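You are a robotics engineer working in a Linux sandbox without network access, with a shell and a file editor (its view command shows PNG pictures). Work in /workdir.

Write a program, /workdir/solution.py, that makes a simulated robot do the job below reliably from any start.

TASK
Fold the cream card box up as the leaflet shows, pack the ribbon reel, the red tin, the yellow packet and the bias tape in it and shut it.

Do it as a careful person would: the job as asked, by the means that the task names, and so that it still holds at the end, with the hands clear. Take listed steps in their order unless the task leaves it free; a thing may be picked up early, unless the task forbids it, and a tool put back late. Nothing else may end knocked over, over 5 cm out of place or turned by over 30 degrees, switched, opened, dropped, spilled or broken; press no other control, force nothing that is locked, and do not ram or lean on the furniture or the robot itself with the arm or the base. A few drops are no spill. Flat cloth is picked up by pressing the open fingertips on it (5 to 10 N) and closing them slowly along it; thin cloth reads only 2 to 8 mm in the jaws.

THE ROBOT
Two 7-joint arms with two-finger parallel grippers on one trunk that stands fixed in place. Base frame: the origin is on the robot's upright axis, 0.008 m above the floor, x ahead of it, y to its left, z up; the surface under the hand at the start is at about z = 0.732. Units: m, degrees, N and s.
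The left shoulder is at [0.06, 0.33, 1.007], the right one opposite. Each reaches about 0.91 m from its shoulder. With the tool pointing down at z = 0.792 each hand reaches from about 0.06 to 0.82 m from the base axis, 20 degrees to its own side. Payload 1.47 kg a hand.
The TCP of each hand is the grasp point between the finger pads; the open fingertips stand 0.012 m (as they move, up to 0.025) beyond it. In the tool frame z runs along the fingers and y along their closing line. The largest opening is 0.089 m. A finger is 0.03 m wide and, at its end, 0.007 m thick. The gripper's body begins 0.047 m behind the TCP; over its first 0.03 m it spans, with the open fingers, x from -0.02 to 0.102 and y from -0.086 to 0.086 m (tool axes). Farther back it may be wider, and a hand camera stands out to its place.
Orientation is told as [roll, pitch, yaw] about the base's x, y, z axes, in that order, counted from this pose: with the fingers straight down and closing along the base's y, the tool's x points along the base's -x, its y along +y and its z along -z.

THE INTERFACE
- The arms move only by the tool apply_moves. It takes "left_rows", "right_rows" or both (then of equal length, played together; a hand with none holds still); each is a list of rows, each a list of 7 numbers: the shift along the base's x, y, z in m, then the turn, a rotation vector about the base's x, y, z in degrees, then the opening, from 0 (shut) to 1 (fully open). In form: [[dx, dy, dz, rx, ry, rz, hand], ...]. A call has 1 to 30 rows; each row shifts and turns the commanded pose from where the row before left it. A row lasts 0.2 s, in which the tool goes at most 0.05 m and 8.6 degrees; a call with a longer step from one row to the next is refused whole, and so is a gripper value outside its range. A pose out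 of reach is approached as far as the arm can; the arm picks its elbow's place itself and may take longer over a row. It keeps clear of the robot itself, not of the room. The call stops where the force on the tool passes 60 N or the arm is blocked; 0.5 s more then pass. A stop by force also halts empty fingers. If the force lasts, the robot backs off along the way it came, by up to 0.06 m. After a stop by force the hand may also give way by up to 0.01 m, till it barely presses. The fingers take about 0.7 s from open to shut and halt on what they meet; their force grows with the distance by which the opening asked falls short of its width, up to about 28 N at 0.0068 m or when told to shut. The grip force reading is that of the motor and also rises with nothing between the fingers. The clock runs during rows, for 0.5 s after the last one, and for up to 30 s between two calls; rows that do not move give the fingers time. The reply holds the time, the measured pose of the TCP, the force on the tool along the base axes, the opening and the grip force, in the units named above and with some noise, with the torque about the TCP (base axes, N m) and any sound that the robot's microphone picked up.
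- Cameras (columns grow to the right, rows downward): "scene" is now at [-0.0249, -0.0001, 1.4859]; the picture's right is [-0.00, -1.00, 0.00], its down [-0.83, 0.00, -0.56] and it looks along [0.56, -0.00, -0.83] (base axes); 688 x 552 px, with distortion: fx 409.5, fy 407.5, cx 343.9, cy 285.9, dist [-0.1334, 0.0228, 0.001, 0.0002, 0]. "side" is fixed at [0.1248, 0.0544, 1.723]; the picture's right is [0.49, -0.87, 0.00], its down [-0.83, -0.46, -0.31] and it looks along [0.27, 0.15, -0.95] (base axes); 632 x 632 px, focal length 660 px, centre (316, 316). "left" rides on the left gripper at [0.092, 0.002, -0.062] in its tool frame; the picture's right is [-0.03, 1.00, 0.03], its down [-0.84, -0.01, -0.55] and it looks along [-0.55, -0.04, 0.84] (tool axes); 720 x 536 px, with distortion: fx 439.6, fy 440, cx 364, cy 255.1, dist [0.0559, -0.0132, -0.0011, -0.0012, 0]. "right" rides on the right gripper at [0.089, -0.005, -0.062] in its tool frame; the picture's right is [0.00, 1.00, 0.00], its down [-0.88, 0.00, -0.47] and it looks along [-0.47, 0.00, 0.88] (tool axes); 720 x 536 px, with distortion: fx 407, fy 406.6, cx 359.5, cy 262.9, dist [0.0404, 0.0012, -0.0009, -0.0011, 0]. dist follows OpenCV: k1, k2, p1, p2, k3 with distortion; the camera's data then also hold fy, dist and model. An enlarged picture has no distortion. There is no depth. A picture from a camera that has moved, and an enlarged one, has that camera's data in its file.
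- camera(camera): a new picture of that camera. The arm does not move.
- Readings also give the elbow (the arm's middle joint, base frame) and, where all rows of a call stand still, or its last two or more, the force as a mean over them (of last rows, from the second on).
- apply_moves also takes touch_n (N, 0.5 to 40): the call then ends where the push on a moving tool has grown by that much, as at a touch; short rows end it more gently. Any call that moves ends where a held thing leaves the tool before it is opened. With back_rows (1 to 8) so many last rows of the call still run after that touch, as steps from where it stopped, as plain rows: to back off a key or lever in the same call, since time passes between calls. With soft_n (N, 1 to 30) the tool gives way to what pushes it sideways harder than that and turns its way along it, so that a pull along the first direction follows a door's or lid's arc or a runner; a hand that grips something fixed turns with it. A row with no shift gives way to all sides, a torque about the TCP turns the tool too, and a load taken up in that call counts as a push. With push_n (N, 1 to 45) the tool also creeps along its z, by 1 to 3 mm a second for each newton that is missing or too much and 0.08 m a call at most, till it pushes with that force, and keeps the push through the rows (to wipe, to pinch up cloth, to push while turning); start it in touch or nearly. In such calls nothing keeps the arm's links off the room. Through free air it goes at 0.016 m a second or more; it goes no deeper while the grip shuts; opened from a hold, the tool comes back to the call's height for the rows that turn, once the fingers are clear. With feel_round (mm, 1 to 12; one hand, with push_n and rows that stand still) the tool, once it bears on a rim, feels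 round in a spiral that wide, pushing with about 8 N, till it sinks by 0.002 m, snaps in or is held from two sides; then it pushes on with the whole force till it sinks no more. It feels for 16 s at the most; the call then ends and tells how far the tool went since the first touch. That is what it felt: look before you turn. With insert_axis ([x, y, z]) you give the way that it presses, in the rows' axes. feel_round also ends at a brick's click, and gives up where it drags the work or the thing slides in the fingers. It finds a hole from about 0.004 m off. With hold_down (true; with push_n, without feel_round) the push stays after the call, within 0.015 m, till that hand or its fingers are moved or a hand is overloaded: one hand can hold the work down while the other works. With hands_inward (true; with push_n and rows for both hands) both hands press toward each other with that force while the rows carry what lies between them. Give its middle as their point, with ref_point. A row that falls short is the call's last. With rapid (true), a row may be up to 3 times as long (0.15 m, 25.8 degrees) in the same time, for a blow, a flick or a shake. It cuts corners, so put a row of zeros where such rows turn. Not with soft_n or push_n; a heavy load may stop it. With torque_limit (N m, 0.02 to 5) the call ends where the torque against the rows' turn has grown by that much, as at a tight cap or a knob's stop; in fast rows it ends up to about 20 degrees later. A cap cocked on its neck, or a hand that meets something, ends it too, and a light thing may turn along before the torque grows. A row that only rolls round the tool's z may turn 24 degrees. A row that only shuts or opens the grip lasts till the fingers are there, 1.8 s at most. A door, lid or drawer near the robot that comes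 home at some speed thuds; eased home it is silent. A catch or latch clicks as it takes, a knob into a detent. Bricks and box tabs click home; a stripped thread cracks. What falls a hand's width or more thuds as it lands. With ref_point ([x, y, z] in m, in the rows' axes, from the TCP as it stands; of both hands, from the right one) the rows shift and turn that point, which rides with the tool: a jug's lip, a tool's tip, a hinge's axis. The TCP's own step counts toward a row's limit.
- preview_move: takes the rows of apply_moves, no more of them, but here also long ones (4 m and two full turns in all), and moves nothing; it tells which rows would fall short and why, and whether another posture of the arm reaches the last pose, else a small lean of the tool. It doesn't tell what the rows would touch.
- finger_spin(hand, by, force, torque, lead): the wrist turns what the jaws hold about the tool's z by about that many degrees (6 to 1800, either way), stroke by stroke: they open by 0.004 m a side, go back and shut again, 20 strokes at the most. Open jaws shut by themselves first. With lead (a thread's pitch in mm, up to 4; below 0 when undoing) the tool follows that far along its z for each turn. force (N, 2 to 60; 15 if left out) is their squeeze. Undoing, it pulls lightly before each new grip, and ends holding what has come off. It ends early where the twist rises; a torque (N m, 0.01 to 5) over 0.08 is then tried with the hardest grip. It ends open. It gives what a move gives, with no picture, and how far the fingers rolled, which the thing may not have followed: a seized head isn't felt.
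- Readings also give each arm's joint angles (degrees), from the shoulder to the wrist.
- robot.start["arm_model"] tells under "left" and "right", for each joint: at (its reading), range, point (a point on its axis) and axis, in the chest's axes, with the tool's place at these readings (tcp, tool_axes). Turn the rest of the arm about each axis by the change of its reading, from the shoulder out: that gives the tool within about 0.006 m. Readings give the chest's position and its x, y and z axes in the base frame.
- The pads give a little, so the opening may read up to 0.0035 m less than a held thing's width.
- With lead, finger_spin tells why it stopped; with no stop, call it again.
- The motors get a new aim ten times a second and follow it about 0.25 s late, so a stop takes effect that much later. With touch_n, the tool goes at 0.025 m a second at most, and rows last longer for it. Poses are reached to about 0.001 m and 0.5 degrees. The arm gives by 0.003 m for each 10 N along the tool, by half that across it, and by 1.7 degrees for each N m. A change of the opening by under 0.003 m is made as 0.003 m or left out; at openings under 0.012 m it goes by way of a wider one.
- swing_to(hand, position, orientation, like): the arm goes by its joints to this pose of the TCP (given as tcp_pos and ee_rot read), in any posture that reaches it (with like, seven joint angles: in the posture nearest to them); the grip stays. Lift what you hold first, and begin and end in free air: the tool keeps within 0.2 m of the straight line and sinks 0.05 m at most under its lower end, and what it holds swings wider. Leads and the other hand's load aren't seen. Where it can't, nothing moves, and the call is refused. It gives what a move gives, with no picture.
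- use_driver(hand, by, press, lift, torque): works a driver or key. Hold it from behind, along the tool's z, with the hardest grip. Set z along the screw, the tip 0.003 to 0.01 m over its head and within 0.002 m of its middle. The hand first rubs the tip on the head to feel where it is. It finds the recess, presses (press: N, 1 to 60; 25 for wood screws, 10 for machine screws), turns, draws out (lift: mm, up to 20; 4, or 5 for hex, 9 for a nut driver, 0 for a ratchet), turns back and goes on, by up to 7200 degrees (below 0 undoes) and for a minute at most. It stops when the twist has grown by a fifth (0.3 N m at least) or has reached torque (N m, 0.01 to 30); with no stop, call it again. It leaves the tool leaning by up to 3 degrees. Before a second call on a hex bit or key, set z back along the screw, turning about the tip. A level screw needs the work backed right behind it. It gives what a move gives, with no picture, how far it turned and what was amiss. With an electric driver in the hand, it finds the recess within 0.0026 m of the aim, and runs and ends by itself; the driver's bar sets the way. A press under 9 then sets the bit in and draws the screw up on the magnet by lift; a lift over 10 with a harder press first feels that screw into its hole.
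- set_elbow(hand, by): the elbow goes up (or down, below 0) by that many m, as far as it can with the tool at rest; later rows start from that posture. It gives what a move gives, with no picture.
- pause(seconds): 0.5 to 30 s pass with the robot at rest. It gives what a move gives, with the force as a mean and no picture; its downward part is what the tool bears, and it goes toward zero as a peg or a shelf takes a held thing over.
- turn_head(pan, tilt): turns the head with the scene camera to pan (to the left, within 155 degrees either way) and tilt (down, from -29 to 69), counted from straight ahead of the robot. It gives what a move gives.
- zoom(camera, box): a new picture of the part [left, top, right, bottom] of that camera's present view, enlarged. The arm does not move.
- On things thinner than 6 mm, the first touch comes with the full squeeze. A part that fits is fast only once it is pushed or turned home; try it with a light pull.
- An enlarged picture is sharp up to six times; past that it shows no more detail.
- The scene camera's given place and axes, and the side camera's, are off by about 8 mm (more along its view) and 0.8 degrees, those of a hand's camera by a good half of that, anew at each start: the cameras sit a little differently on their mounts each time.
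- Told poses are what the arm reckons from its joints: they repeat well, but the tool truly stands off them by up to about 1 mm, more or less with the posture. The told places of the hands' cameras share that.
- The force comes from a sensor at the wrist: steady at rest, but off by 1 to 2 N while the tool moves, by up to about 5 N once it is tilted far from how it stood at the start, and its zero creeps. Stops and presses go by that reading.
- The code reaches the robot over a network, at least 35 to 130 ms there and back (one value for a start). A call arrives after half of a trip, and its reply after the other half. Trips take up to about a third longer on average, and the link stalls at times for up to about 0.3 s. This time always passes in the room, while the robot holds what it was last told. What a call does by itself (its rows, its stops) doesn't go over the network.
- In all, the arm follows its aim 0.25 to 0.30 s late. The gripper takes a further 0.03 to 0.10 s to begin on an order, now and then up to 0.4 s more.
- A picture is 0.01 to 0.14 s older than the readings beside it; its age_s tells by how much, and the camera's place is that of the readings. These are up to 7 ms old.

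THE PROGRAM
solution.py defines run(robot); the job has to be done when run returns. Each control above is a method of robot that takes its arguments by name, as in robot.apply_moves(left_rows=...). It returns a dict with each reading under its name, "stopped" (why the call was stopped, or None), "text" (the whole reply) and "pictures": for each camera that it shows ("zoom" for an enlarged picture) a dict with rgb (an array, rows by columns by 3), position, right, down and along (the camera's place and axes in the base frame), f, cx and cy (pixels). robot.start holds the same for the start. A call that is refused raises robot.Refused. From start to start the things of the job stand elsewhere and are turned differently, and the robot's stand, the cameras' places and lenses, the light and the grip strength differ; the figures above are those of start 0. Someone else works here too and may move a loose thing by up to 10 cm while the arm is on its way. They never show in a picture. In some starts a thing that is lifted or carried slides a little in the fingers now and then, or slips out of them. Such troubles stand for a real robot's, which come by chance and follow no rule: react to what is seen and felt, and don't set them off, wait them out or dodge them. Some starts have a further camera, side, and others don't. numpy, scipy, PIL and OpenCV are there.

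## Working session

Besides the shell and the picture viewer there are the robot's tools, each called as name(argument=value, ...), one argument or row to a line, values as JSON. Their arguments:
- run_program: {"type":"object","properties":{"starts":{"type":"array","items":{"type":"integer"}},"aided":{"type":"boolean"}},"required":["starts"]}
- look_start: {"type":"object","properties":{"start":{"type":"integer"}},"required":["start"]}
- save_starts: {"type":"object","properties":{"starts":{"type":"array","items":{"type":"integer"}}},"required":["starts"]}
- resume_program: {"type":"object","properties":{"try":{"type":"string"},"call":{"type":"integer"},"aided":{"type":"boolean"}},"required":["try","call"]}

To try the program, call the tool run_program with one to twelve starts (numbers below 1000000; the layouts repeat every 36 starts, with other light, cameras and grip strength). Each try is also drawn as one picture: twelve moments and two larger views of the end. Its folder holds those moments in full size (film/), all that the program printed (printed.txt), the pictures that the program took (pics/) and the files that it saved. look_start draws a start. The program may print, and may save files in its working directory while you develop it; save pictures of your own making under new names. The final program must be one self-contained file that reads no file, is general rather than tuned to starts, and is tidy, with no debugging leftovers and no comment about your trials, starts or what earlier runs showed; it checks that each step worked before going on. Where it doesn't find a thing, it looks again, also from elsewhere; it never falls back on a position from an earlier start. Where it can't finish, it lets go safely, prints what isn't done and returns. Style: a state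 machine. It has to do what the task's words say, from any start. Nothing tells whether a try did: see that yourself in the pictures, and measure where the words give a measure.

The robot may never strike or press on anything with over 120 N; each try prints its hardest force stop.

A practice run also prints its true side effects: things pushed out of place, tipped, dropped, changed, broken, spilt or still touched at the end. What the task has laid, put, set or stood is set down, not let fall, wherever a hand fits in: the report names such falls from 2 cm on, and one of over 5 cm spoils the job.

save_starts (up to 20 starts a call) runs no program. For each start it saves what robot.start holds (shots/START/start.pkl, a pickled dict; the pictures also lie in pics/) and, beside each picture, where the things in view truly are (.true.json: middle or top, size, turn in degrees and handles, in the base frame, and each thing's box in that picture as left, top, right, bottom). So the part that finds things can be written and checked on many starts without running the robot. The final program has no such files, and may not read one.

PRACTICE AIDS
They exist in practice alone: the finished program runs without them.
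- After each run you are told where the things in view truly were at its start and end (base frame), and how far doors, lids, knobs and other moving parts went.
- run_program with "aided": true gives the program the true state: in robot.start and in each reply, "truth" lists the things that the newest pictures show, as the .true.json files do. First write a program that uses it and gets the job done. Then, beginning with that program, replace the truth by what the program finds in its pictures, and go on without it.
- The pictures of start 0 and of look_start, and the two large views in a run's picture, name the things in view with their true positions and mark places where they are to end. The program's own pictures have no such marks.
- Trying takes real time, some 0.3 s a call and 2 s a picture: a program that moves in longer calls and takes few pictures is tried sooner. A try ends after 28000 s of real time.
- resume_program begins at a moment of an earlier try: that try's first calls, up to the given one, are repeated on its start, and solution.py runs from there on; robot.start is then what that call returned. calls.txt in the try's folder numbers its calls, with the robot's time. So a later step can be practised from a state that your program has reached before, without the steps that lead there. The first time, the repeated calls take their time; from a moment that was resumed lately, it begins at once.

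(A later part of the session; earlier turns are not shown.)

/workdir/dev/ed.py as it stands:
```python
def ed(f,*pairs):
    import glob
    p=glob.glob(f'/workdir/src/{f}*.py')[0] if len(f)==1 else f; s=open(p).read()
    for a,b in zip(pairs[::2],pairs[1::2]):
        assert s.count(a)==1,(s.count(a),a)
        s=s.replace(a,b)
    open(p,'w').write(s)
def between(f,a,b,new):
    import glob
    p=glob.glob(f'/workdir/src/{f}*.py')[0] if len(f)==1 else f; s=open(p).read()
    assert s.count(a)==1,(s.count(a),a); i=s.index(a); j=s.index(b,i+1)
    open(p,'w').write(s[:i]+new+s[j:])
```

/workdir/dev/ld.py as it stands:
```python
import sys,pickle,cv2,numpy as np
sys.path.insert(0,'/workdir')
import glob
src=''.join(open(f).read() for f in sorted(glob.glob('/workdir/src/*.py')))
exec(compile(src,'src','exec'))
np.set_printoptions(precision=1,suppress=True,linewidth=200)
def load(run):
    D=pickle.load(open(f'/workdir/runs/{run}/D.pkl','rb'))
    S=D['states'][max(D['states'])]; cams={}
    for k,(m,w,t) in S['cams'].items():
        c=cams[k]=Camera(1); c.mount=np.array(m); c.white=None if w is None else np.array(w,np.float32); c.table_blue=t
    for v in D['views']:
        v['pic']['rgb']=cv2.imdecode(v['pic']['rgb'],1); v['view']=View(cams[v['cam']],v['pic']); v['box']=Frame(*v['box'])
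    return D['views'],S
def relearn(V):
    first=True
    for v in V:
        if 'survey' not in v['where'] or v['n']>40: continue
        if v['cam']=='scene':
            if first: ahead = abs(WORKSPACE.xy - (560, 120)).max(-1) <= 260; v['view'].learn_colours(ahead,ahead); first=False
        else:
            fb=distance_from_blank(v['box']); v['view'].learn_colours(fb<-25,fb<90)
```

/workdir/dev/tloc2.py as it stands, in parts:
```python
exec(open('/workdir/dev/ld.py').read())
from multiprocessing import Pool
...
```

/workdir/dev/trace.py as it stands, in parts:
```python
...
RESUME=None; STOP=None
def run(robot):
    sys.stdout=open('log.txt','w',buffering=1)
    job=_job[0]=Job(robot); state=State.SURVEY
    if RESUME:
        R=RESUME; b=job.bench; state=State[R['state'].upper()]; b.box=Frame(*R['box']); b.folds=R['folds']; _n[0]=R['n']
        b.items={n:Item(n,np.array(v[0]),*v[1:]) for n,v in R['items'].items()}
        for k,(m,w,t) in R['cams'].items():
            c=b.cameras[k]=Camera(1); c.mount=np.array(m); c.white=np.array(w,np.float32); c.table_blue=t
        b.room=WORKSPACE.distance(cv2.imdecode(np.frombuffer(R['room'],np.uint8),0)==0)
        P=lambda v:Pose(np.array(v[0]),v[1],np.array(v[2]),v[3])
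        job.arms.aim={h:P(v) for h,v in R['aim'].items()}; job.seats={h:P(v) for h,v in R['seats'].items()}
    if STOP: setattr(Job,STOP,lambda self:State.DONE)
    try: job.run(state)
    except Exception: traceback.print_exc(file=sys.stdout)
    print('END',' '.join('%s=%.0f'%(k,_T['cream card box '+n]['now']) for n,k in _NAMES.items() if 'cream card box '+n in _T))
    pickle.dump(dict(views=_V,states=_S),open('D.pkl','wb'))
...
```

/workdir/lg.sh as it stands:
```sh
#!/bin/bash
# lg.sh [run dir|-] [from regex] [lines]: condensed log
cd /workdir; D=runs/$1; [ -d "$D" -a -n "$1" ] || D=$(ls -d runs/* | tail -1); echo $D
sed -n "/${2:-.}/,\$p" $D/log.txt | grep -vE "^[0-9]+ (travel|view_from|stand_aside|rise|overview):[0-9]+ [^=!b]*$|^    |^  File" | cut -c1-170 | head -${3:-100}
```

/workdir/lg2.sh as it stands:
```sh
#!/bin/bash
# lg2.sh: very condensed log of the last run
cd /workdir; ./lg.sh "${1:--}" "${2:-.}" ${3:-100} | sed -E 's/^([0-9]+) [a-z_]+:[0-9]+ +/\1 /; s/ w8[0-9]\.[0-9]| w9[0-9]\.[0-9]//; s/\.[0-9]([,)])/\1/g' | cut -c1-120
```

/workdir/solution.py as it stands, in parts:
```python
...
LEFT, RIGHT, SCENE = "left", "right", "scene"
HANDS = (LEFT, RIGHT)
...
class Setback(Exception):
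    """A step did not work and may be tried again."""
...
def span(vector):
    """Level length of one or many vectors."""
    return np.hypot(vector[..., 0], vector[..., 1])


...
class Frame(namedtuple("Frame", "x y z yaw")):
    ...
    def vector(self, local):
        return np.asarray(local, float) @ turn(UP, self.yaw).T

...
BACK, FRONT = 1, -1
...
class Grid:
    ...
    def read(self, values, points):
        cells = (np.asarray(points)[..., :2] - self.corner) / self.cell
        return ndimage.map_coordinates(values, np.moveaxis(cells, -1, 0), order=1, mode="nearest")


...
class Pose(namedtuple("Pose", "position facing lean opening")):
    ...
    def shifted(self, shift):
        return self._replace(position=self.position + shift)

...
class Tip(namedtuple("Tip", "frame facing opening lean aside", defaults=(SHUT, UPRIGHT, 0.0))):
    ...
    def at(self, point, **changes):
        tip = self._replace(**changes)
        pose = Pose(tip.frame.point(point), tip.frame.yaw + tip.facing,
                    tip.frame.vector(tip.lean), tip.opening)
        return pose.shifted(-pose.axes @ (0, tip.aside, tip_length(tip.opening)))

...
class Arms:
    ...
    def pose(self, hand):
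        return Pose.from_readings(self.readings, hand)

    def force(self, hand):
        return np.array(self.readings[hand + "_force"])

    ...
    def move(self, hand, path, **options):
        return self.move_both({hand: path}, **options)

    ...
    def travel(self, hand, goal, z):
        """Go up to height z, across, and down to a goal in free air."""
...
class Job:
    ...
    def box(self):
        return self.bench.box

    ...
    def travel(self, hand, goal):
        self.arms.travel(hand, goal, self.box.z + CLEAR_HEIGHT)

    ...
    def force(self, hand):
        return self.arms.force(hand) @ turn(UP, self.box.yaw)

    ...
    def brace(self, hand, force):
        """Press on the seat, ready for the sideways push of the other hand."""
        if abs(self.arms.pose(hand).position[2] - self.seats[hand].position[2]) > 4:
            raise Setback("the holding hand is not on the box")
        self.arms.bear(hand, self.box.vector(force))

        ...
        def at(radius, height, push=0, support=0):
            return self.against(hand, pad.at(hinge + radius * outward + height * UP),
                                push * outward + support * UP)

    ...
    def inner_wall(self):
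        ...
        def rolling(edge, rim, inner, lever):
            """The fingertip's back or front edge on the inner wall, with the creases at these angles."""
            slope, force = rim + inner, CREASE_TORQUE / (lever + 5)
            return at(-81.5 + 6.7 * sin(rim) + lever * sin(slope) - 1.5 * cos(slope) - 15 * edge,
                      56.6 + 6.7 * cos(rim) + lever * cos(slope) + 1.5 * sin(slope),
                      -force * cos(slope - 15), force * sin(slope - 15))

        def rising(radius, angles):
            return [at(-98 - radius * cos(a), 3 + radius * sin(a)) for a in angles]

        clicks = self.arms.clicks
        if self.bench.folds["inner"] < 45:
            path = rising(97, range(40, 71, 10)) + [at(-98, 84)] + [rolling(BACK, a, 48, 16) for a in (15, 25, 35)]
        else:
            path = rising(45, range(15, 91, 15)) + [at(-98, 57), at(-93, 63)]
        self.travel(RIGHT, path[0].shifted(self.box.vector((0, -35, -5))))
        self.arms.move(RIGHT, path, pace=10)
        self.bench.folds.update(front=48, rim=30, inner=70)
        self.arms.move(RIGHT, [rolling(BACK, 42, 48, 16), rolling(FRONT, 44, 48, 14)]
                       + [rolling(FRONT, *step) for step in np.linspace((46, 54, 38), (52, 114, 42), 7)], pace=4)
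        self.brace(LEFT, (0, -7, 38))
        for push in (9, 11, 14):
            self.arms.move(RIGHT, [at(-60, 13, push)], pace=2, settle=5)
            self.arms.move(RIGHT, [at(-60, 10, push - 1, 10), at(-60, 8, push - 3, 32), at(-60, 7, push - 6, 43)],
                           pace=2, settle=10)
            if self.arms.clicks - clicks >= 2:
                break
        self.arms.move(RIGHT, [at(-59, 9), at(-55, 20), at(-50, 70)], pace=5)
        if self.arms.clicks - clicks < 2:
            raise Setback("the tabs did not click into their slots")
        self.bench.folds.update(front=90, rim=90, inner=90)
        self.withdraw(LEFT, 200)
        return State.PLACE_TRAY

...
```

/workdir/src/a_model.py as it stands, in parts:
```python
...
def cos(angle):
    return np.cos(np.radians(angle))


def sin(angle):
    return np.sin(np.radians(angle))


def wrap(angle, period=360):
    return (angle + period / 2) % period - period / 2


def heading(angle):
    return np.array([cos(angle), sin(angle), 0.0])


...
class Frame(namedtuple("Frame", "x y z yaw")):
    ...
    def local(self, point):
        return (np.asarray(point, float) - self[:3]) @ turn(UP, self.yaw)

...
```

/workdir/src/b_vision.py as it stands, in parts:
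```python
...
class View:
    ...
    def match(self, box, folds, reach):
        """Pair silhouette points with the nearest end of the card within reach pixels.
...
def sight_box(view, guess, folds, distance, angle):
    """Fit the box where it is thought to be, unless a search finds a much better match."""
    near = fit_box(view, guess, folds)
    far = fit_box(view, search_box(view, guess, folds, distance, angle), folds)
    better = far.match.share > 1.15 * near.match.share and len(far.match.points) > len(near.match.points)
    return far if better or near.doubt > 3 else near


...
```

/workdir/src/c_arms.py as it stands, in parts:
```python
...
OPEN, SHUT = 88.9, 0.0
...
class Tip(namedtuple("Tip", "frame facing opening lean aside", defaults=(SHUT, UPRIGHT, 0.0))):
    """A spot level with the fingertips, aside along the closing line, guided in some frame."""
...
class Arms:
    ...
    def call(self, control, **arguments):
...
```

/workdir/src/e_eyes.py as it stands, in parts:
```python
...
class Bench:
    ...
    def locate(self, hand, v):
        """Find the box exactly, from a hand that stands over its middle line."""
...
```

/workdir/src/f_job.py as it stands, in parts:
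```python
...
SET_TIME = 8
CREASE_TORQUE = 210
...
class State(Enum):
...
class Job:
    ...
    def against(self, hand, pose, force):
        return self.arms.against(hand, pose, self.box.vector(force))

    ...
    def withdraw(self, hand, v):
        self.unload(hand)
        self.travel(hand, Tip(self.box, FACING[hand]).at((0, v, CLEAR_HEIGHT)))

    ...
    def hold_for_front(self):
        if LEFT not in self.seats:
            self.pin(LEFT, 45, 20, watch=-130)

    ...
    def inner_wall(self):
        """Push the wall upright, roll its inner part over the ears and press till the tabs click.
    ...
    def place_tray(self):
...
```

```bash
cd /workdir && cat > build.sh <<'E'
#!/bin/bash
# build.sh [final] | build.sh [resume "RUN:CALL RUN:CALL ..."] [extra python]
cd /workdir; cat src/*.py > solution.py
[ "$1" = final ] && exit
cat dev/trace.py >> solution.py
if [ "$1" = resume ]; then python3 -c "
import pickle
R=[]
for a in '$2'.split():
    r,c=a.split(':'); R.append({**pickle.load(open(f'runs/{r}/D.pkl','rb'))['states'][int(c)],'n':int(c)})
print('RESUME=',repr(R))" >> solution.py; shift 2; fi
echo "$1" >> solution.py; python3 -c "import solution"
E
cat > /tmp/e.py <<'E'
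exec(open('/workdir/dev/ed.py').read())
ed('/workdir/dev/trace.py',"R=RESUME; b=job.bench;","R=min(RESUME,key=lambda R:sum(span(np.array(R['aim'][h][0])-job.arms.pose(h).position) for h in HANDS)); b=job.bench;")
between('f','        clicks = self.arms.clicks\n','        if self.arms.clicks - clicks < 2:','''        clicks = self.arms.clicks
        if self.bench.folds["inner"] < 45:
            path = rising(97, range(20, 71, 10)) + [at(-98, 84)] + [rolling(BACK, a, 48, 16) for a in (15, 25, 35)]
        else:
            path = rising(45, range(15, 91, 15)) + [at(-98, 57), at(-93, 63)]
        self.travel(RIGHT, path[0].shifted(self.box.vector((0, -35, -5))))
        self.arms.move(RIGHT, path, pace=10, settle=2)
        if self.bench.folds["inner"] < 45 and np.linalg.norm(self.force(RIGHT)) < 2:
            raise Setback("the finger missed the wall")
        self.bench.folds.update(front=48, rim=30, inner=70)
        self.arms.move(RIGHT, [rolling(BACK, 38, 52, 16), rolling(FRONT, 40, 52, 14)]
                       + [rolling(FRONT, *step) for step in np.linspace((42, 58, 41), (50, 116, 42), 7)], pace=4)
        self.brace(LEFT, (0, -7, 38))
        for push in (9, 11, 14):
            self.arms.move(RIGHT, [at(-60, 20, push)], pace=2, settle=2)
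            self.arms.move(RIGHT, [at(-60, 13, push)], pace=2, settle=3)
            self.arms.move(RIGHT, [at(-60, 10, push - 1, 10), at(-60, 8, push - 3, 32), at(-60, 7, push - 6, 43)],
                           pace=2, settle=10)
            if self.arms.clicks - clicks >= 2:
                break
        self.arms.move(RIGHT, [at(-59, 9), at(-55, 20), at(-50, 70)], pace=5)
''')
E
python3 /tmp/e.py; grep -h "== inner_wall" runs/067_start{1,12,15,22}/log.txt
```

```text
== inner_wall call 167 t 343.8
== inner_wall call 190 t 411.2
== inner_wall call 227 t 497.4
== inner_wall call 128 t 273.3
== inner_wall call 147 t 341.7
== inner_wall call 110 t 244.8
== inner_wall call 138 t 319.8
== inner_wall call 156 t 348.6
== inner_wall call 183 t 425.0
```

```bash
cd /workdir && python3 - <<'E'
exec(open('/workdir/dev/ed.py').read())
ed('f','np.linspace((42, 58, 41), (50, 116, 42), 7)','np.linspace((42, 58, 43), (50, 116, 40), 7)')
E
./build.sh resume "067_start1:167 067_start12:128 067_start22:110" "ONCE(); STOP='place_tray'; MAX_ROWS=4"
```

```text
(no output)
```

resume_program(
  try="067_start1",
  call=167,
  aided=true,
)

```text
start 1: the program ran to its end; ended at 403 s after 46 calls; force stops 0; side effects: none; picture: runs/068_start1/film.png
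truly, at the start (base frame, m): cream card box middle [0.367, 0.105, 0.736], turned -10.0 degrees; ribbon reel middle [0.571, 0.061, 0.744], turned 15.0 degrees; cream card box inside top [0.367, 0.107, 0.737], turned -10.0 degrees; red tin middle [0.493, -0.163, 0.743], turned 102.0 degrees; yellow packet middle [0.285, -0.112, 0.742], turned -165.0 degrees; bias tape middle [0.363, -0.152, 0.743], turned -47.0 degrees; cream card box back wall middle [0.385, 0.212, 0.736], turned to -0.0 degrees (shut 90.0, open 0.0); cream card box right back ear middle [0.497, 0.192, 0.736], turned to 0.0 degrees (shut 90.0, open 0.0); cream card box right side middle [0.479, 0.086, 0.736], turned to -0.0 degrees (shut 90.0, open 0.0); cream card box lid middle [0.403, 0.313, 0.736], turned to 0.0 degrees (shut 90.0, open 0.0); cream card box right lid wing middle [0.504, 0.299, 0.736], turned to 0.0 degrees (shut 90.0, open 0.0); cream card box right front ear middle [0.46, -0.02, 0.736], turned to -0.0 degrees (shut 90.0, open 0.0); cream card box left back ear middle [0.274, 0.23, 0.736], turned to 0.0 degrees (shut 90.0, open 0.0); cream card box left side middle [0.256, 0.124, 0.736], turned to -0.0 degrees (shut 90.0, open 0.0); cream card box front wall middle [0.349, -0.002, 0.736], turned to -0.0 degrees (shut 90.0, open 0.0); cream card box left lid wing middle [0.302, 0.334, 0.736], turned to 0.0 degrees (shut 90.0, open 0.0)
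truly, at the end (base frame, m): cream card box middle [0.372, 0.099, 0.736], turned 4.0 degrees; ribbon reel middle [0.571, 0.061, 0.744], turned 15.0 degrees; cream card box inside top [0.372, 0.101, 0.737], turned 4.0 degrees; red tin middle [0.493, -0.163, 0.743], turned 102.0 degrees; yellow packet middle [0.39, -0.286, 0.742], turned -82.0 degrees; bias tape middle [0.365, -0.189, 0.743], turned -66.0 degrees; cream card box wall top middle [0.378, 0.021, 0.789], turned to 86.6 degrees (shut 90.0, open 0.0); cream card box inner wall middle [0.377, 0.025, 0.763], turned to 92.6 degrees (shut 90.0, open 0.0); cream card box front wall middle [0.378, 0.018, 0.762], turned to 89.5 degrees (shut 90.0, open 0.0); cream card box right front ear middle [0.435, 0.025, 0.763], turned to 89.6 degrees (shut 90.0, open 0.0); cream card box right side middle [0.458, 0.106, 0.762], turned to 89.1 degrees (shut 90.0, open 0.0); cream card box left front ear middle [0.32, 0.016, 0.763], turned to 89.6 degrees (shut 90.0, open 0.0); cream card box left side middle [0.285, 0.092, 0.762], turned to 89.1 degrees (shut 90.0, open 0.0); cream card box lid middle [0.355, 0.31, 0.736], turned to -0.0 degrees (shut 90.0, open 0.0); cream card box right back ear middle [0.423, 0.181, 0.763], turned to 91.4 degrees (shut 90.0, open 0.0); cream card box left back ear middle [0.308, 0.172, 0.763], turned to 92.1 degrees (shut 90.0, open 0.0)
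truly, parts that move: cream card box back wall turns from 90 (shut) to 0 (open) degrees: -0 at the start, -0 to -0 on the way, 0 at the end; cream card box right back ear turns from 90 (shut) to 0 (open) degrees: 0 at the start, -32.9 to 172 on the way, 91.4 at the end; cream card box right side turns from 90 (shut) to 0 (open) degrees: -0 at the start, -0 to 148 on the way, 89.1 at the end; cream card box lid turns from 90 (shut) to 0 (open) degrees: 0 at the start, 0 to 0 on the way, -0 at the end; cream card box right lid wing turns from 90 (shut) to 0 (open) degrees: 0 at the start, 0 to 0 on the way, 0 at the end; cream card box right front ear turns from 90 (shut) to 0 (open) degrees: -0 at the start, -32.9 to 171 on the way, 89.6 at the end; cream card box left back ear turns from 90 (shut) to 0 (open) degrees: 0 at the start, -20.4 to 172 on the way, 92.1 at the end; cream card box left side turns from 90 (shut) to 0 (open) degrees: -0 at the start, -0 to 143.6 on the way, 89.1 at the end
```

```bash
cd /workdir && ./lg2.sh - . 70
```

```text
runs/068_start1
== inner_wall call 167 t 343.8
168 r(2,-144,118) F(0,-0,-0) Sr=88 Sl=85 EFr=93 EFl=92 EBr=91 EBl=92 F=26 T=3 I=18 box(0,-0,0,0)
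172 r(32,-232,120) F(-0,-0,-0) box(0,-1,0,0)
174 r(31,-194,61) F(0,-1,0) F=28 I=21
175 r(32,-178,89) F(-0,-1,-0) F=37 T=5
176 r(32,-152,111) F(-0,-1,-0) F=50 T=7 I=25
177 r(32,-120,113) F(0,-2,0) F=64 T=11 I=32
178 r(30,-91,99) F(-0,-1,2) F=89 I=30
179 r(29,-82,88) F(-2,-3,4) F=91 T=19 I=42
180 r(29,-82,87) F(-2,-3,4)
181 r(31,-71,83) F(-0,-3,2) EFr=97 EFl=95 T=34
182 r(30,-54,83) F(-0,-2,2) T=40 I=44
183 r(30,-39,80) F(0,-2,2) T=45
184 r(31,-26,78) F(-1,-3,2) T=47
185 r(30,-27,69) F(-1,-0,5) EFr=93 EFl=92 T=55 I=47
186 r(31,-33,60) F(0,2,2) EFl=89 F=86 T=64 I=54
187 r(31,-40,52) F(1,3,1) EFr=91 T=61 I=74
188 r(31,-52,47) F(1,3,1) F=88 I=94
189 r(31,-55,45) F(1,3,0) Sl=87 I=100
190 l(-1,43,7) w0.0 F(-0,-4,38)
191 r(32,-62,44) F(1,3,0) I=110
192 r(32,-67,44) F(1,5,1) F=90 T=63 I=117
193 r(32,-67,44) F(1,5,0)
194 r(31,-66,37) F(-1,5,2)
195 r(31,-67,37) F(-1,5,2)
196 r(31,-66,34) F(-0,5,7)
197 r(32,-66,31) F(-0,5,17) Sl=89 T=79 I=101
198 r(32,-66,31) F(-0,3,29) T=83 I=97 !!heard: click, click
199 r(32,-66,31) F(-2,2,34) T=87 I=93 box(0,-1,-0,0)
200 r(32,-66,30) F(-2,2,33)
201 r(32,-66,30) F(-2,2,33)
202 r(31,-65,32) F(-0,-0,1) box(0,-1,0,0) !!stopped in row 4 (right hand): the held thing left the tool; the commanded p
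203 pause l(-0,43,8) w0.0 F(-1,0,5) r(31,-65,32) F(-0,0,1) box(0,-1,-0,0)
204 l(-0,43,7) w0.0 F(1,-8,33)
205 r(32,-62,45) F(0,-0,-0)
206 r(32,-59,62) F(-0,-0,-0)
207 r(33,-58,81) F(-0,-0,-0)
208 r(33,-56,95) F(-0,-0,-0) box(0,-0,-0,0)
209 l(-0,44,7) w0.0 F(-1,-1,9)
210 l(-0,44,7) w0.0 F(-1,-1,9)
The box is folded, packed and shut.
END Sr=89 Sl=89 EFr=90 EFl=90 EBr=91 EBl=92 F=90 T=87 I=93 B=0 L=-0
```

```bash
cd /workdir && cat > /tmp/e.py <<'E'
exec(open('/workdir/dev/ed.py').read())
between('f','        clicks = self.arms.clicks\n','        if self.arms.clicks - clicks < 2:','''        clicks = self.arms.clicks
        if self.bench.folds["inner"] < 45:
            path = rising(97, range(20, 71, 10)) + [at(-98, 84)] + [rolling(BACK, a, 48, 16) for a in (15, 25, 35)]
            roll = np.linspace((42, 58, 43), (50, 116, 40), 7)
        else:
            path = rising(45, range(15, 91, 15)) + [at(-98, 55), at(-93, 61, -4, 8)]
            roll = np.linspace((48, 88, 30), (52, 116, 40), 7)
        self.travel(RIGHT, path[0].shifted(self.box.vector((0, -35, -5))))
        self.arms.move(RIGHT, path, pace=10, settle=2)
        if np.linalg.norm(self.force(RIGHT)) < 2:
            raise Setback("the finger missed the wall")
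        self.bench.folds.update(front=48, rim=30, inner=70)
        self.arms.move(RIGHT, [rolling(BACK, 38, 52, 16), rolling(FRONT, 40, roll[0, 1] - 6, 14)]
                       + [rolling(FRONT, *step) for step in roll], pace=4)
        self.brace(LEFT, (0, -7, 38))
        for push in (9, 11, 14):
            self.arms.move(RIGHT, [at(-60, 20, push)] * 3 + [at(-60, 13, push)], pace=2, settle=3)
            press = [at(-60, 11, push - 1, 10), at(-60, 9, push - 3, 32), at(-60, 9, push - 6, 43)]
            self.arms.move(RIGHT, [pose._replace(opening=OPEN - 4) for pose in press], pace=2, settle=10)
            if self.arms.clicks - clicks >= 2:
                break
        self.arms.move(RIGHT, [at(-59, 9), at(-55, 20), at(-50, 70)], pace=5)
''')
E
python3 /tmp/e.py; ./build.sh resume "067_start1:190" "ONCE(); STOP='place_tray'"
```

```text
(no output)
```

resume_program(
  try="067_start1",
  call=190,
  aided=true,
)

```text
start 1: the program ran to its end; ended at 448 s after 17 calls; force stops 1, the hardest at 61 N; side effects: notions box is still touched; notions box inner is still touched; picture: runs/069_start1/film.png
truly, at the start (base frame, m): cream card box middle [0.367, 0.105, 0.736], turned -10.0 degrees; ribbon reel middle [0.571, 0.061, 0.744], turned 15.0 degrees; cream card box inside top [0.367, 0.107, 0.737], turned -10.0 degrees; red tin middle [0.493, -0.163, 0.743], turned 102.0 degrees; yellow packet middle [0.285, -0.112, 0.742], turned -165.0 degrees; bias tape middle [0.363, -0.152, 0.743], turned -47.0 degrees; cream card box back wall middle [0.385, 0.212, 0.736], turned to -0.0 degrees (shut 90.0, open 0.0); cream card box right back ear middle [0.497, 0.192, 0.736], turned to 0.0 degrees (shut 90.0, open 0.0);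 cream card box right side middle [0.479, 0.086, 0.736], turned to -0.0 degrees (shut 90.0, open 0.0); cream card box lid middle [0.403, 0.313, 0.736], turned to 0.0 degrees (shut 90.0, open 0.0); cream card box right lid wing middle [0.504, 0.299, 0.736], turned to 0.0 degrees (shut 90.0, open 0.0); cream card box right front ear middle [0.46, -0.02, 0.736], turned to -0.0 degrees (shut 90.0, open 0.0); cream card box left back ear middle [0.274, 0.23, 0.736], turned to 0.0 degrees (shut 90.0, open 0.0); cream card box left side middle [0.256, 0.124, 0.736], turned to -0.0 degrees (shut 90.0, open 0.0); cream card box front wall middle [0.349, -0.002, 0.736], turned to -0.0 degrees (shut 90.0, open 0.0); cream card box left lid wing middle [0.302, 0.334, 0.736], turned to 0.0 degrees (shut 90.0, open 0.0)
truly, at the end (base frame, m): cream card box middle [0.377, 0.071, 0.736], turned 8.0 degrees; ribbon reel middle [0.571, 0.061, 0.744], turned 15.0 degrees; cream card box inside top [0.377, 0.073, 0.737], turned 8.0 degrees; yellow packet middle [0.39, -0.286, 0.742], turned -82.0 degrees; bias tape middle [0.365, -0.189, 0.743], turned -66.0 degrees; cream card box inner wall middle [0.386, 0.007, 0.784], turned to 79.5 degrees (shut 90.0, open 0.0); cream card box wall top middle [0.389, -0.019, 0.791], turned to 42.9 degrees (shut 90.0, open 0.0); cream card box front wall middle [0.389, -0.015, 0.762], turned to 78.1 degrees (shut 90.0, open 0.0); cream card box right front ear middle [0.445, 0.001, 0.763], turned to 89.2 degrees (shut 90.0, open 0.0); cream card box left back ear middle [0.311, 0.14, 0.761], turned to 91.8 degrees (shut 90.0, open 0.0); cream card box back wall middle [0.362, 0.178, 0.736], turned to 0.1 degrees (shut 90.0, open 0.0); cream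 card box right back ear middle [0.423, 0.156, 0.763], turned to 91.1 degrees (shut 90.0, open 0.0); cream card box left front ear middle [0.331, -0.01, 0.761], turned to 97.5 degrees (shut 90.0, open 0.0); cream card box right side middle [0.463, 0.083, 0.762], turned to 88.9 degrees (shut 90.0, open 0.0); cream card box left side middle [0.292, 0.059, 0.762], turned to 92.0 degrees (shut 90.0, open 0.0); cream card box lid middle [0.348, 0.28, 0.736], turned to -0.1 degrees (shut 90.0, open 0.0)
truly, parts that move: cream card box back wall turns from 90 (shut) to 0 (open) degrees: -0 at the start, -0 to 2.6 on the way, 0.1 at the end; cream card box right back ear turns from 90 (shut) to 0 (open) degrees: 0 at the start, 0 to 91.4 on the way, 91.1 at the end; cream card box right side turns from 90 (shut) to 0 (open) degrees: -0 at the start, -0 to 89.3 on the way, 88.9 at the end; cream card box lid turns from 90 (shut) to 0 (open) degrees: 0 at the start, -0.1 to 0 on the way, -0.1 at the end; cream card box right lid wing turns from 90 (shut) to 0 (open) degrees: 0 at the start, 0 to 0 on the way, 0 at the end; cream card box right front ear turns from 90 (shut) to 0 (open) degrees: -0 at the start, -0 to 99.6 on the way, 89.2 at the end; cream card box left back ear turns from 90 (shut) to 0 (open) degrees: 0 at the start, 0 to 92.1 on the way, 91.8 at the end; cream card box left side turns from 90 (shut) to 0 (open) degrees: -0 at the start, -0 to 92 on the way, 92 at the end
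```

```bash
cd /workdir && ./lg2.sh - . 70
```

```text
runs/069_start1
== inner_wall call 190 t 411.3
191 r(0,-129,177) F(0,-0,-0) Sr=88 Sl=85 EFr=89 EFl=89 EBr=91 EBl=92 F=51 T=42 I=61 box(1,0,0,0)
  # sight_box 373,69,733,6.2 n153 share 0.70 doubt 1.3 err(0,-1,-0)
193 l(-0,44,106) w0.0 F(0,0,-0) box(0,-1,-0,0)
195 l(-1,45,7) w0.0 F(-2,1,22) box(0,-2,-0,0)
196 l(-1,45,7) w0.0 F(-0,2,36)
  # sight_box 373,68,733,6.2 n149 share 0.72 doubt 1.4 err(0,-2,-0)
201 r(30,-102,81) F(0,-8,-0) EFr=100 EFl=97 F=91 box(0,-1,-0,0)
202 r(30,-53,52) F(-9,4,18) Sl=92 EFr=91 EFl=107 F=80 I=74 box(3,1,1,0)
203 l(-0,47,7) w0.0 F(-1,-4,36) EFr=88 EFl=104 F=78 I=77
204 l(-0,47,7) w0.0 F(0,-6,37)
205 r(30,-56,49) F(-10,13,30) EFl=99 T=34 I=87
206 r(31,-54,49) F(-1,-1,11) EFl=98 T=43 I=80 box(4,1,1,0) !!stopped in row 11 (right hand): the force on the tool passe
207 pause l(0,47,8) w0.0 F(0,-0,1) r(31,-53,49) F(-0,-1,10)
Setback in rolling the inner wall into its slots: the move was stopped: stopped in row 11 (right hand): the force on the
Traceback (most recent call last):
RuntimeError: no retry
END Sr=89 Sl=92 EFr=89 EFl=98 EBr=91 EBl=92 F=78 T=43 I=80 B=0
```

```bash
cd /workdir && ./build.sh resume "067_start1:190" "ONCE(); STOP='place_tray'; MAX_ROWS=3
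def _b(self,h,f,g=Job.brace):
    if f[1]: raise RuntimeError
    g(self,h,f)
Job.brace=_b"
```

```text
(no output)
```

resume_program(
  try="067_start1",
  call=190,
  aided=true,
)

```text
start 1: the program ran to its end; ended at 454 s after 39 calls; force stops 0; side effects: notions box is still touched; notions box inner is still touched; picture: runs/070_start1/film.png
truly, at the start (base frame, m): cream card box middle [0.367, 0.105, 0.736], turned -10.0 degrees; ribbon reel middle [0.571, 0.061, 0.744], turned 15.0 degrees; cream card box inside top [0.367, 0.107, 0.737], turned -10.0 degrees; red tin middle [0.493, -0.163, 0.743], turned 102.0 degrees; yellow packet middle [0.285, -0.112, 0.742], turned -165.0 degrees; bias tape middle [0.363, -0.152, 0.743], turned -47.0 degrees; cream card box back wall middle [0.385, 0.212, 0.736], turned to -0.0 degrees (shut 90.0, open 0.0); cream card box right back ear middle [0.497, 0.192, 0.736], turned to 0.0 degrees (shut 90.0, open 0.0); cream card box right side middle [0.479, 0.086, 0.736], turned to -0.0 degrees (shut 90.0, open 0.0); cream card box lid middle [0.403, 0.313, 0.736], turned to 0.0 degrees (shut 90.0, open 0.0); cream card box right lid wing middle [0.504, 0.299, 0.736], turned to 0.0 degrees (shut 90.0, open 0.0); cream card box right front ear middle [0.46, -0.02, 0.736], turned to -0.0 degrees (shut 90.0, open 0.0); cream card box left back ear middle [0.274, 0.23, 0.736], turned to 0.0 degrees (shut 90.0, open 0.0); cream card box left side middle [0.256, 0.124, 0.736], turned to -0.0 degrees (shut 90.0, open 0.0); cream card box front wall middle [0.349, -0.002, 0.736], turned to -0.0 degrees (shut 90.0, open 0.0); cream card box left lid wing middle [0.302, 0.334, 0.736],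 turned to 0.0 degrees (shut 90.0, open 0.0)
truly, at the end (base frame, m): cream card box middle [0.377, 0.072, 0.736], turned 8.0 degrees; ribbon reel middle [0.571, 0.061, 0.744], turned 15.0 degrees; cream card box inside top [0.376, 0.074, 0.737], turned 8.0 degrees; red tin middle [0.493, -0.163, 0.743], turned 102.0 degrees; yellow packet middle [0.39, -0.286, 0.742], turned -82.0 degrees; bias tape middle [0.365, -0.189, 0.743], turned -66.0 degrees; cream card box inner wall middle [0.385, 0.01, 0.786], turned to 74.0 degrees (shut 90.0, open 0.0); cream card box wall top middle [0.389, -0.017, 0.791], turned to 43.3 degrees (shut 90.0, open 0.0); cream card box front wall middle [0.388, -0.014, 0.762], turned to 78.9 degrees (shut 90.0, open 0.0); cream card box right front ear middle [0.445, 0.003, 0.763], turned to 90.3 degrees (shut 90.0, open 0.0); cream card box left back ear middle [0.31, 0.141, 0.761], turned to 91.8 degrees (shut 90.0, open 0.0); cream card box back wall middle [0.362, 0.18, 0.736], turned to 0.3 degrees (shut 90.0, open 0.0); cream card box right back ear middle [0.424, 0.157, 0.763], turned to 91.1 degrees (shut 90.0, open 0.0); cream card box left front ear middle [0.329, -0.005, 0.761], turned to 106.8 degrees (shut 90.0, open 0.0); cream card box right side middle [0.463, 0.084, 0.762], turned to 87.3 degrees (shut 90.0, open 0.0); cream card box left side middle [0.292, 0.061, 0.762], turned to 92.0 degrees (shut 90.0, open 0.0)
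truly, parts that move: cream card box back wall turns from 90 (shut) to 0 (open) degrees: -0 at the start, -0 to 0.3 on the way, 0.3 at the end; cream card box right back ear turns from 90 (shut) to 0 (open) degrees: 0 at the start, 0 to 91.1 on the way, 91.1 at the end; cream card box right side turns from 90 (shut) to 0 (open) degrees: -0 at the start, -0 to 88 on the way, 87.3 at the end; cream card box lid turns from 90 (shut) to 0 (open) degrees: 0 at the start, 0 to 0 on the way, 0 at the end; cream card box right lid wing turns from 90 (shut) to 0 (open) degrees: 0 at the start, 0 to 0 on the way, 0 at the end; cream card box right front ear turns from 90 (shut) to 0 (open) degrees: -0 at the start, -0 to 116.8 on the way, 90.3 at the end; cream card box left back ear turns from 90 (shut) to 0 (open) degrees: 0 at the start, 0 to 91.8 on the way, 91.8 at the end; cream card box left side turns from 90 (shut) to 0 (open) degrees: -0 at the start, -0 to 92 on the way, 92 at the end
```

```bash
cd /workdir && ./lg2.sh - . 70 | tail -24
```

```text
  # sight_box 373,68,733,6.2 n154 share 0.73 doubt 1.4 err(0,-0,-0)
197 l(-45,371,246) w0.0 F(-0,0,-0) box(0,-0,-0,0)
204 l(-1,44,7) w0.0 F(-2,1,22) box(0,-1,-0,0)
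205 l(-1,44,7) w0.0 F(-2,1,22)
206 l(-1,44,7) w0.0 F(-0,0,35)
207 l(-1,44,7) w0.0 F(-0,0,35)
  # sight_box 373,68,733,6.1 n148 share 0.72 doubt 1.6 err(0,-1,-0)
216 r(31,-156,38) F(0,-0,-0)
217 r(31,-143,51) F(-0,-0,-0)
218 r(31,-132,64) F(0,-2,0) F=61
219 r(31,-116,71) F(0,-1,-0) F=78
220 r(31,-105,79) F(0,-2,-1) EFl=92 F=90
221 r(30,-102,81) F(1,-7,-0) EFr=99 EFl=96
222 r(31,-99,81) F(-0,-17,0) EFr=117 EFl=106 I=59 box(0,1,-0,0)
223 r(30,-76,82) F(-0,-1,1) EFr=98 EFl=94 F=68 T=46 I=65 box(2,5,0,0)
224 r(31,-67,79) F(-0,-1,2) EFr=93 EFl=96
225 r(30,-57,74) F(-2,-1,4) Sl=88 EFl=106 F=76
226 r(31,-49,67) F(-2,-0,6) Sl=92 EFl=114 F=82 T=48
227 r(30,-47,61) F(-4,0,11)
228 r(30,-49,55) F(-6,4,16) EFl=111 T=44 I=70 box(3,2,1,0)
229 r(30,-52,53) F(-6,5,18) EFr=90 EFl=107 F=79 I=74 box(4,2,1,0)
Traceback (most recent call last):
RuntimeError
END Sr=87 Sl=92 EFr=90 EFl=107 EBr=91 EBl=92 F=79 T=43 I=74 B=0 L=0 Wr=0 Wl=0 Fl=0
```

```bash
cd /workdir && cat > /tmp/t.py <<'E'
exec(open('/workdir/dev/ld.py').read())
SH=[(22,3,20),(48,38,60),(88,70,100)]
for d in sorted(glob.glob('/workdir/runs/0[56][3479]*/D.pkl')):
    run=d.split('/')[-2]
    try: V,S=load(run); relearn(V)
    except Exception as e: continue
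    last=None
    for v in V:
        if 'locate' not in v['where'] or 'front' not in v['folds']: continue
        T=v['truth']; ang=[round(T['cream card box '+k]['now']) for k in('front wall','wall top','inner wall')]
        if v['cam']!='right' or 'flap' in v['folds'] or (last and abs(np.subtract(ang,last)).max()<4): continue
        last=ang; t=T['cream card box']
        E=lambda r:np.r_[r.box.local(1000*np.array(t['centre']))[:2],wrap(t['yaw']-r.box.yaw,180)]
        R=[sight_box(v['view'],v['box'],{**v['folds'],**dict(zip(('front','rim','inner'),a))},110,21) for a in SH]
        print(run,v['n'],ang,[ '%d %.2f %.0f'%(len(q.match.points),q.match.share,abs(E(q)).max()) for q in R])
E
python3 /tmp/t.py
```

```text
057_start12 132 [90, 82, 97] ['122 0.61 4', '125 0.82 14', '164 0.99 1']
059_start21 157 [90, 85, 94] ['126 0.57 3', '130 0.76 14', '167 0.82 0']
059_start22 113 [90, 81, 98] ['135 0.63 4', '133 0.81 14', '149 0.83 1']
063_start15 161 [90, 86, 94] ['189 0.63 1', '184 0.70 1', '201 0.75 2']
063_start3 160 [90, 83, 96] ['188 0.62 1', '187 0.71 15', '209 0.71 2']
063_start7 144 [90, 84, 95] ['128 0.51 1', '123 0.66 13', '195 0.86 1']
064_start10 180 [52, 38, 74] ['205 0.68 1', '221 0.85 1', '175 0.64 14']
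064_start10 216 [17, 38, 74] ['207 0.69 1', '196 0.75 1', '212 0.78 1']
064_start10 291 [13, 37, 73] ['217 0.72 1', '195 0.74 1', '214 0.78 1']
064_start14 198 [90, 87, 92] ['118 0.59 6', '122 0.82 13', '160 0.98 0']
064_start15 166 [90, 86, 93] ['191 0.63 2', '180 0.69 2', '198 0.74 2']
064_start16 175 [90, 87, 93] ['140 0.47 1', '136 0.51 1', '192 0.71 1']
064_start27 180 [90, 86, 93] ['164 0.53 1', '148 0.64 13', '188 0.66 1']
064_start33 186 [90, 87, 92] ['134 0.60 3', '134 0.77 16', '136 0.72 1']
064_start7 145 [51, 13, 73] ['111 0.45 1', '134 0.63 1', '119 0.53 15']
064_start7 181 [32, 12, 69] ['120 0.48 1', '118 0.56 1', '119 0.50 1']
064_start7 219 [28, 12, 69] ['129 0.51 1', '119 0.55 1', '119 0.51 1']
067_start0 207 [90, 87, 92] ['136 0.64 1', '144 0.85 16', '185 0.99 2']
067_start1 192 [51, 42, 61] ['119 0.51 1', '147 0.73 1', '171 0.77 9']
067_start1 230 [40, 35, 52] ['101 0.43 1', '110 0.54 0', '123 0.53 25']
067_start1 252 [90, 89, 90] ['142 0.59 1', '134 0.70 15', '150 0.66 1']
067_start12 145 [90, 88, 91] ['120 0.61 3', '126 0.83 15', '164 1.00 1']
067_start15 162 [90, 85, 94] ['206 0.69 2', '197 0.75 2', '221 0.81 2']
067_start22 141 [18, 1, 19] ['125 0.59 1', '80 0.35 60', '97 0.55 4']
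067_start22 185 [48, 3, 20] ['72 0.35 3', '90 0.56 3', '103 0.57 15']
067_start22 206 [90, 78, 101] ['132 0.61 6', '133 0.81 12', '162 0.90 2']
067_start3 153 [90, 82, 97] ['203 0.68 2', '194 0.74 15', '211 0.74 2']
067_start33 182 [90, 85, 94] ['112 0.52 2', '120 0.70 16', '130 0.62 1']
067_start7 141 [90, 84, 95] ['126 0.50 2', '116 0.60 13', '188 0.83 1']
069_start1 192 [51, 42, 61] ['118 0.50 0', '147 0.73 1', '168 0.77 8']
```

```bash
cd /workdir && cat > /tmp/e.py <<'E'
exec(open('/workdir/dev/ed.py').read())
between('f','    def inner_wall(self):','    def place_tray(self):','''    def inner_wall(self):
        self.hold_for_front()
        for _ in range(3):
            if self.bench.folds["inner"] < 45 or self.open_wall_out():
                self.roll_wall()
            if self.latch_wall():
                self.bench.folds.update(front=90, rim=90, inner=90)
                self.withdraw(LEFT, 200)
                return State.PLACE_TRAY
        raise Setback("the tabs did not click into their slots")

    def low_finger(self, v, height, push=0, press=0):
        """Pose of the open right hand, canted so that its other finger is a wall's height higher."""
        finger = Tip(self.box, -99, OPEN, 32 * heading(171), 48)
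        return self.against(RIGHT, finger.at((-8, v, height)), (0, push, press))

    def roll_wall(self):
        """Push the front wall upright, fold its rim, and roll its inner part down behind the ears."""
        def rolling(edge, rim, inner, lever):
            """The fingertip's back or front edge on the inner wall, with the creases at these angles."""
            slope, force = rim + inner, CREASE_TORQUE / (lever + 5)
            return self.low_finger(-81.5 + 6.7 * sin(rim) + lever * sin(slope) - 1.5 * cos(slope) - 15 * edge,
                                   56.6 + 6.7 * cos(rim) + lever * cos(slope) + 1.5 * sin(slope),
                                   -force * cos(slope - 15), force * sin(slope - 15))

        self.travel(RIGHT, self.low_finger(-220, 28))
        self.arms.move(RIGHT, [self.low_finger(-98 - 90 * cos(a), 3 + 90 * sin(a)) for a in range(20, 71, 10)]
                       + [self.low_finger(-98, 84)] + [rolling(BACK, a, 48, 16) for a in (15, 25, 35)],
                       pace=10, settle=2)
        if np.linalg.norm(self.force(RIGHT)) < 1.5:
            raise Setback("the finger missed the wall")
        self.bench.folds.update(front=48, rim=35, inner=65)
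        self.arms.move(RIGHT, [rolling(BACK, 38, 52, 16), rolling(FRONT, 40, 52, 14)]
                       + [rolling(FRONT, *step) for step in np.linspace((42, 58, 43), (50, 116, 40), 7)], pace=4)

    def latch_wall(self):
        """Keep the inner wall in with the low finger and press the rim with the other, till both tabs click."""
        self.brace(LEFT, (0, -7, 38))
        for push in (9, 11, 14):
            self.arms.move(RIGHT, [self.low_finger(-60, 20, push)], pace=2, settle=2)
            if self.force(RIGHT)[2] > 12:
                break
            self.arms.move(RIGHT, [self.low_finger(-60, 13, push)], pace=2, settle=3)
            press = [self.low_finger(-60, height, push - ease, load)._replace(opening=OPEN - 4)
                     for height, ease, load in ((11, 1, 10), (9, 3, 32), (9, 6, 43))]
            self.arms.move(RIGHT, press, pace=2, settle=10)
            if self.arms.clicks >= 2:
                break
        self.arms.move(RIGHT, [self.low_finger(-57, 20), self.low_finger(-50, 70)], pace=5)
        return self.arms.clicks >= 2

    def open_wall_out(self):
        """Smooth the curled wall out for a new roll.  False if it is still hooked behind the ears."""
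        self.travel(RIGHT, self.low_finger(-35, 48))
        if self.arms.move(RIGHT, [self.low_finger(-90, 48)], pace=5, touch_n=10):
            self.bench.folds.update(front=88, rim=70, inner=100)
            self.arms.move(RIGHT, [self.low_finger(-45, 48), self.low_finger(-45, 20)], pace=10)
            return False
        self.arms.move(RIGHT, [self.low_finger(*step) for step in ((-130, 44), (-150, 28), (-160, 7))], pace=10)
        self.arms.call("pause", seconds=SET_TIME)
        self.arms.move(RIGHT, [self.low_finger(-220, 28)], pace=10)
        self.bench.folds.update(front=25, rim=20, inner=30)
        self.bench.locate(RIGHT, -130)
        return True

''')
E
python3 /tmp/e.py; ./build.sh resume "067_start1:190" "ONCE(); STOP='place_tray'; MAX_ROWS=8"
```

```text
(no output)
```

resume_program(
  try="067_start1",
  call=190,
  aided=true,
)

```text
start 1: the program ran to its end; ended at 700 s after 149 calls; force stops 0; side effects: notions box is still touched; picture: runs/071_start1/film.png
truly, at the start (base frame, m): cream card box middle [0.367, 0.105, 0.736], turned -10.0 degrees; ribbon reel middle [0.571, 0.061, 0.744], turned 15.0 degrees; cream card box inside top [0.367, 0.107, 0.737], turned -10.0 degrees; red tin middle [0.493, -0.163, 0.743], turned 102.0 degrees; yellow packet middle [0.285, -0.112, 0.742], turned -165.0 degrees; bias tape middle [0.363, -0.152, 0.743], turned -47.0 degrees; cream card box back wall middle [0.385, 0.212, 0.736], turned to -0.0 degrees (shut 90.0, open 0.0); cream card box right back ear middle [0.497, 0.192, 0.736], turned to 0.0 degrees (shut 90.0, open 0.0); cream card box right side middle [0.479, 0.086, 0.736], turned to -0.0 degrees (shut 90.0, open 0.0); cream card box lid middle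 [0.403, 0.313, 0.736], turned to 0.0 degrees (shut 90.0, open 0.0); cream card box right lid wing middle [0.504, 0.299, 0.736], turned to 0.0 degrees (shut 90.0, open 0.0); cream card box right front ear middle [0.46, -0.02, 0.736], turned to -0.0 degrees (shut 90.0, open 0.0); cream card box left back ear middle [0.274, 0.23, 0.736], turned to 0.0 degrees (shut 90.0, open 0.0); cream card box left side middle [0.256, 0.124, 0.736], turned to -0.0 degrees (shut 90.0, open 0.0); cream card box front wall middle [0.349, -0.002, 0.736], turned to -0.0 degrees (shut 90.0, open 0.0); cream card box left lid wing middle [0.302, 0.334, 0.736], turned to 0.0 degrees (shut 90.0, open 0.0)
truly, at the end (base frame, m): cream card box middle [0.374, 0.074, 0.736], turned 6.0 degrees; ribbon reel middle [0.571, 0.061, 0.744], turned 15.0 degrees; cream card box inside top [0.374, 0.076, 0.737], turned 6.0 degrees; red tin middle [0.493, -0.163, 0.743], turned 102.0 degrees; yellow packet middle [0.39, -0.286, 0.742], turned -82.0 degrees; bias tape middle [0.365, -0.189, 0.743], turned -66.0 degrees; cream card box back wall middle [0.362, 0.182, 0.736], turned to 0.0 degrees (shut 90.0, open 0.0); cream card box left back ear middle [0.306, 0.145, 0.765], turned to 91.8 degrees (shut 90.0, open 0.0); cream card box right back ear middle [0.423, 0.158, 0.763], turned to 91.0 degrees (shut 90.0, open 0.0); cream card box right front ear middle [0.44, 0.004, 0.763], turned to 92.8 degrees (shut 90.0, open 0.0); cream card box left side middle [0.285, 0.065, 0.762], turned to 85.1 degrees (shut 90.0, open 0.0); cream card box right side middle [0.461, 0.084, 0.762], turned to 88.0 degrees (shut 90.0, open 0.0); cream card box inner wall middle [0.39, -0.071, 0.78], turned to 33.3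 degrees (shut 90.0, open 0.0); cream card box front wall middle [0.385, -0.032, 0.743], turned to 16.9 degrees (shut 90.0, open 0.0); cream card box left front ear middle [0.323, -0.014, 0.764], turned to 81.1 degrees (shut 90.0, open 0.0); cream card box wall top middle [0.388, -0.06, 0.753], turned to 20.3 degrees (shut 90.0, open 0.0)
truly, parts that move: cream card box back wall turns from 90 (shut) to 0 (open) degrees: -0 at the start, -0 to -0 on the way, 0 at the end; cream card box right back ear turns from 90 (shut) to 0 (open) degrees: 0 at the start, 0 to 91.1 on the way, 91 at the end; cream card box right side turns from 90 (shut) to 0 (open) degrees: -0 at the start, -0 to 92 on the way, 88 at the end; cream card box lid turns from 90 (shut) to 0 (open) degrees: 0 at the start, 0 to 0 on the way, -0 at the end; cream card box right lid wing turns from 90 (shut) to 0 (open) degrees: 0 at the start, 0 to 0 on the way, 0 at the end; cream card box right front ear turns from 90 (shut) to 0 (open) degrees: -0 at the start, -0 to 96.1 on the way, 92.8 at the end; cream card box left back ear turns from 90 (shut) to 0 (open) degrees: 0 at the start, 0 to 91.8 on the way, 91.8 at the end; cream card box left side turns from 90 (shut) to 0 (open) degrees: -0 at the start, -0 to 85.9 on the way, 85.1 at the end
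```

```bash
cd /workdir && ./lg2.sh - . 70 | tail -n +8; grep -c "heard" runs/067*/log.txt; grep -h heard runs/06*/log.txt | sed 's/.*heard/heard/' | sort | uniq -c
```

```text
198 l(-0,45,7) w0.0 F(-1,1,39)
199 l(-0,45,7) w0.0 F(0,0,35)
  # sight_box 373,68,733,6.2 n156 share 0.70 doubt 1.3 err(0,-1,-0)
204 r(31,-82,73) F(0,-0,0) F=38 T=39 I=58
205 r(31,-96,73) F(1,-0,-0) F=29 T=37 I=56
206 r(31,-157,53) F(0,0,0) F=-0 T=16 I=26
207 r(32,-166,32) F(-0,-1,0) T=0 I=4
208 pause l(-1,45,7) w0.0 F(0,0,35) r(32,-166,32) F(-0,-0,0)
209 r(31,-226,53) F(0,-0,-0) F=12 T=12 I=20
  # sight_box 373,67,733,6.1 n157 share 0.63 doubt 1.2 err(1,-0,-0)
213 r(31,-226,119) F(-0,-0,-0) box(1,-0,-0,0)
215 r(31,-174,85) F(0,-0,-0) F=23 T=20 I=33
216 r(31,-120,109) F(0,-1,-0) F=46 T=29 I=46
217 r(30,-82,87) F(0,-1,1) F=61 T=44 I=69
218 r(30,-82,87) F(0,-1,1)
219 r(30,-55,83) F(0,-1,1) EFl=96 F=68
220 r(31,-27,78) F(0,-0,-0) EFl=92 F=26 T=20 I=34
221 r(31,-37,58) F(-0,-0,-0)
222 r(31,-57,46) F(0,-0,-0)
223 r(32,-60,44) F(-0,-0,-0)
224 l(-1,47,7) w0.0 F(-0,-5,36)
225 r(32,-74,42) F(-0,-0,-0) EFl=86 box(1,0,-0,0)
226 r(32,-74,42) F(-0,-0,-0)
227 r(32,-74,35) F(-0,-0,-0)
228 r(30,-74,28) F(-3,0,13) Sr=92 F=22
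229 r(32,-74,27) F(-3,-1,28)
230 r(32,-74,27) F(-3,-1,28)
231 r(31,-76,29) F(0,1,2) Sr=90 EFr=83 EFl=83 F=20
232 r(33,-77,41) F(0,-0,-0) Sr=88
233 r(33,-77,41) F(0,-0,-0)
234 r(32,-77,33) F(0,-0,-0)
235 r(32,-76,28) F(-3,-0,15) Sr=91 F=14 box(1,1,-0,0)
236 r(33,-76,28) F(-2,-1,28) EFl=82 F=7
237 r(33,-76,28) F(-2,-1,28)
238 r(31,-79,29) F(0,0,1) Sr=89 Sl=83 EFr=77 F=9
239 r(33,-79,41) F(-0,-0,-0) EFl=80 F=15
240 r(32,-78,34) F(-0,-0,-0)
241 r(31,-79,28) F(-3,-1,17) Sr=91 F=5
242 r(33,-79,27) F(-1,-2,30) F=0
243 r(33,-79,27) F(-1,-2,30)
244 r(31,-63,43) F(-0,-0,-0) Sr=88 Sl=85 EFr=89 F=13
245 r(31,-59,79) F(-0,-0,-0)
246 r(30,-57,93) F(-0,-0,-0)
249 r(31,-81,73) F(0,-0,-0)
250 r(31,-96,73) F(0,-0,-0)
251 r(32,-156,54) F(-0,0,-0) F=4 T=12 I=20
252 r(31,-166,33) F(0,-0,1) F=-0 T=0 I=4
253 pause l(-0,49,7) w0.0 F(-0,-2,37) r(31,-165,33) F(0,-0,0)
254 r(32,-225,53) F(0,-0,-0) F=12 T=12 I=20 box(1,2,-0,0)
  # sight_box 373,69,733,6.1 n156 share 0.63 doubt 1.2 err(0,0,-0)
258 r(32,-225,120) F(0,-0,-0) box(0,0,-0,0)
260 r(31,-172,86) F(-0,-0,0) F=22 T=20 I=34
261 r(31,-119,111) F(0,-1,-0) F=46 T=29 I=46
262 r(30,-80,89) F(-1,-0,2) Sl=83 EFl=86 F=62 T=42 I=66
263 r(30,-80,89) F(-1,-0,2)
264 r(30,-54,84) F(0,-1,1) EFl=97 F=71
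265 r(30,-26,79) F(0,-0,-0) Sl=85 EFl=92 F=28 T=20 I=34
266 r(31,-36,59) F(0,-0,-0)
267 r(32,-56,47) F(-0,-0,-0)
268 r(32,-59,46) F(-0,-0,-0)
269 l(-1,47,7) w0.0 F(-1,-5,39)
270 l(-1,47,7) w0.0 F(-0,-6,38)
271 r(32,-72,43) F(0,-0,0) EFl=88
272 r(32,-72,43) F(0,-0,-0)
runs/067_start0/log.txt:1
runs/067_start1/log.txt:1
runs/067_start12/log.txt:1
runs/067_start15/log.txt:1
runs/067_start22/log.txt:1
runs/067_start3/log.txt:1
runs/067_start33/log.txt:1
runs/067_start7/log.txt:1
     19 heard: click, click
```

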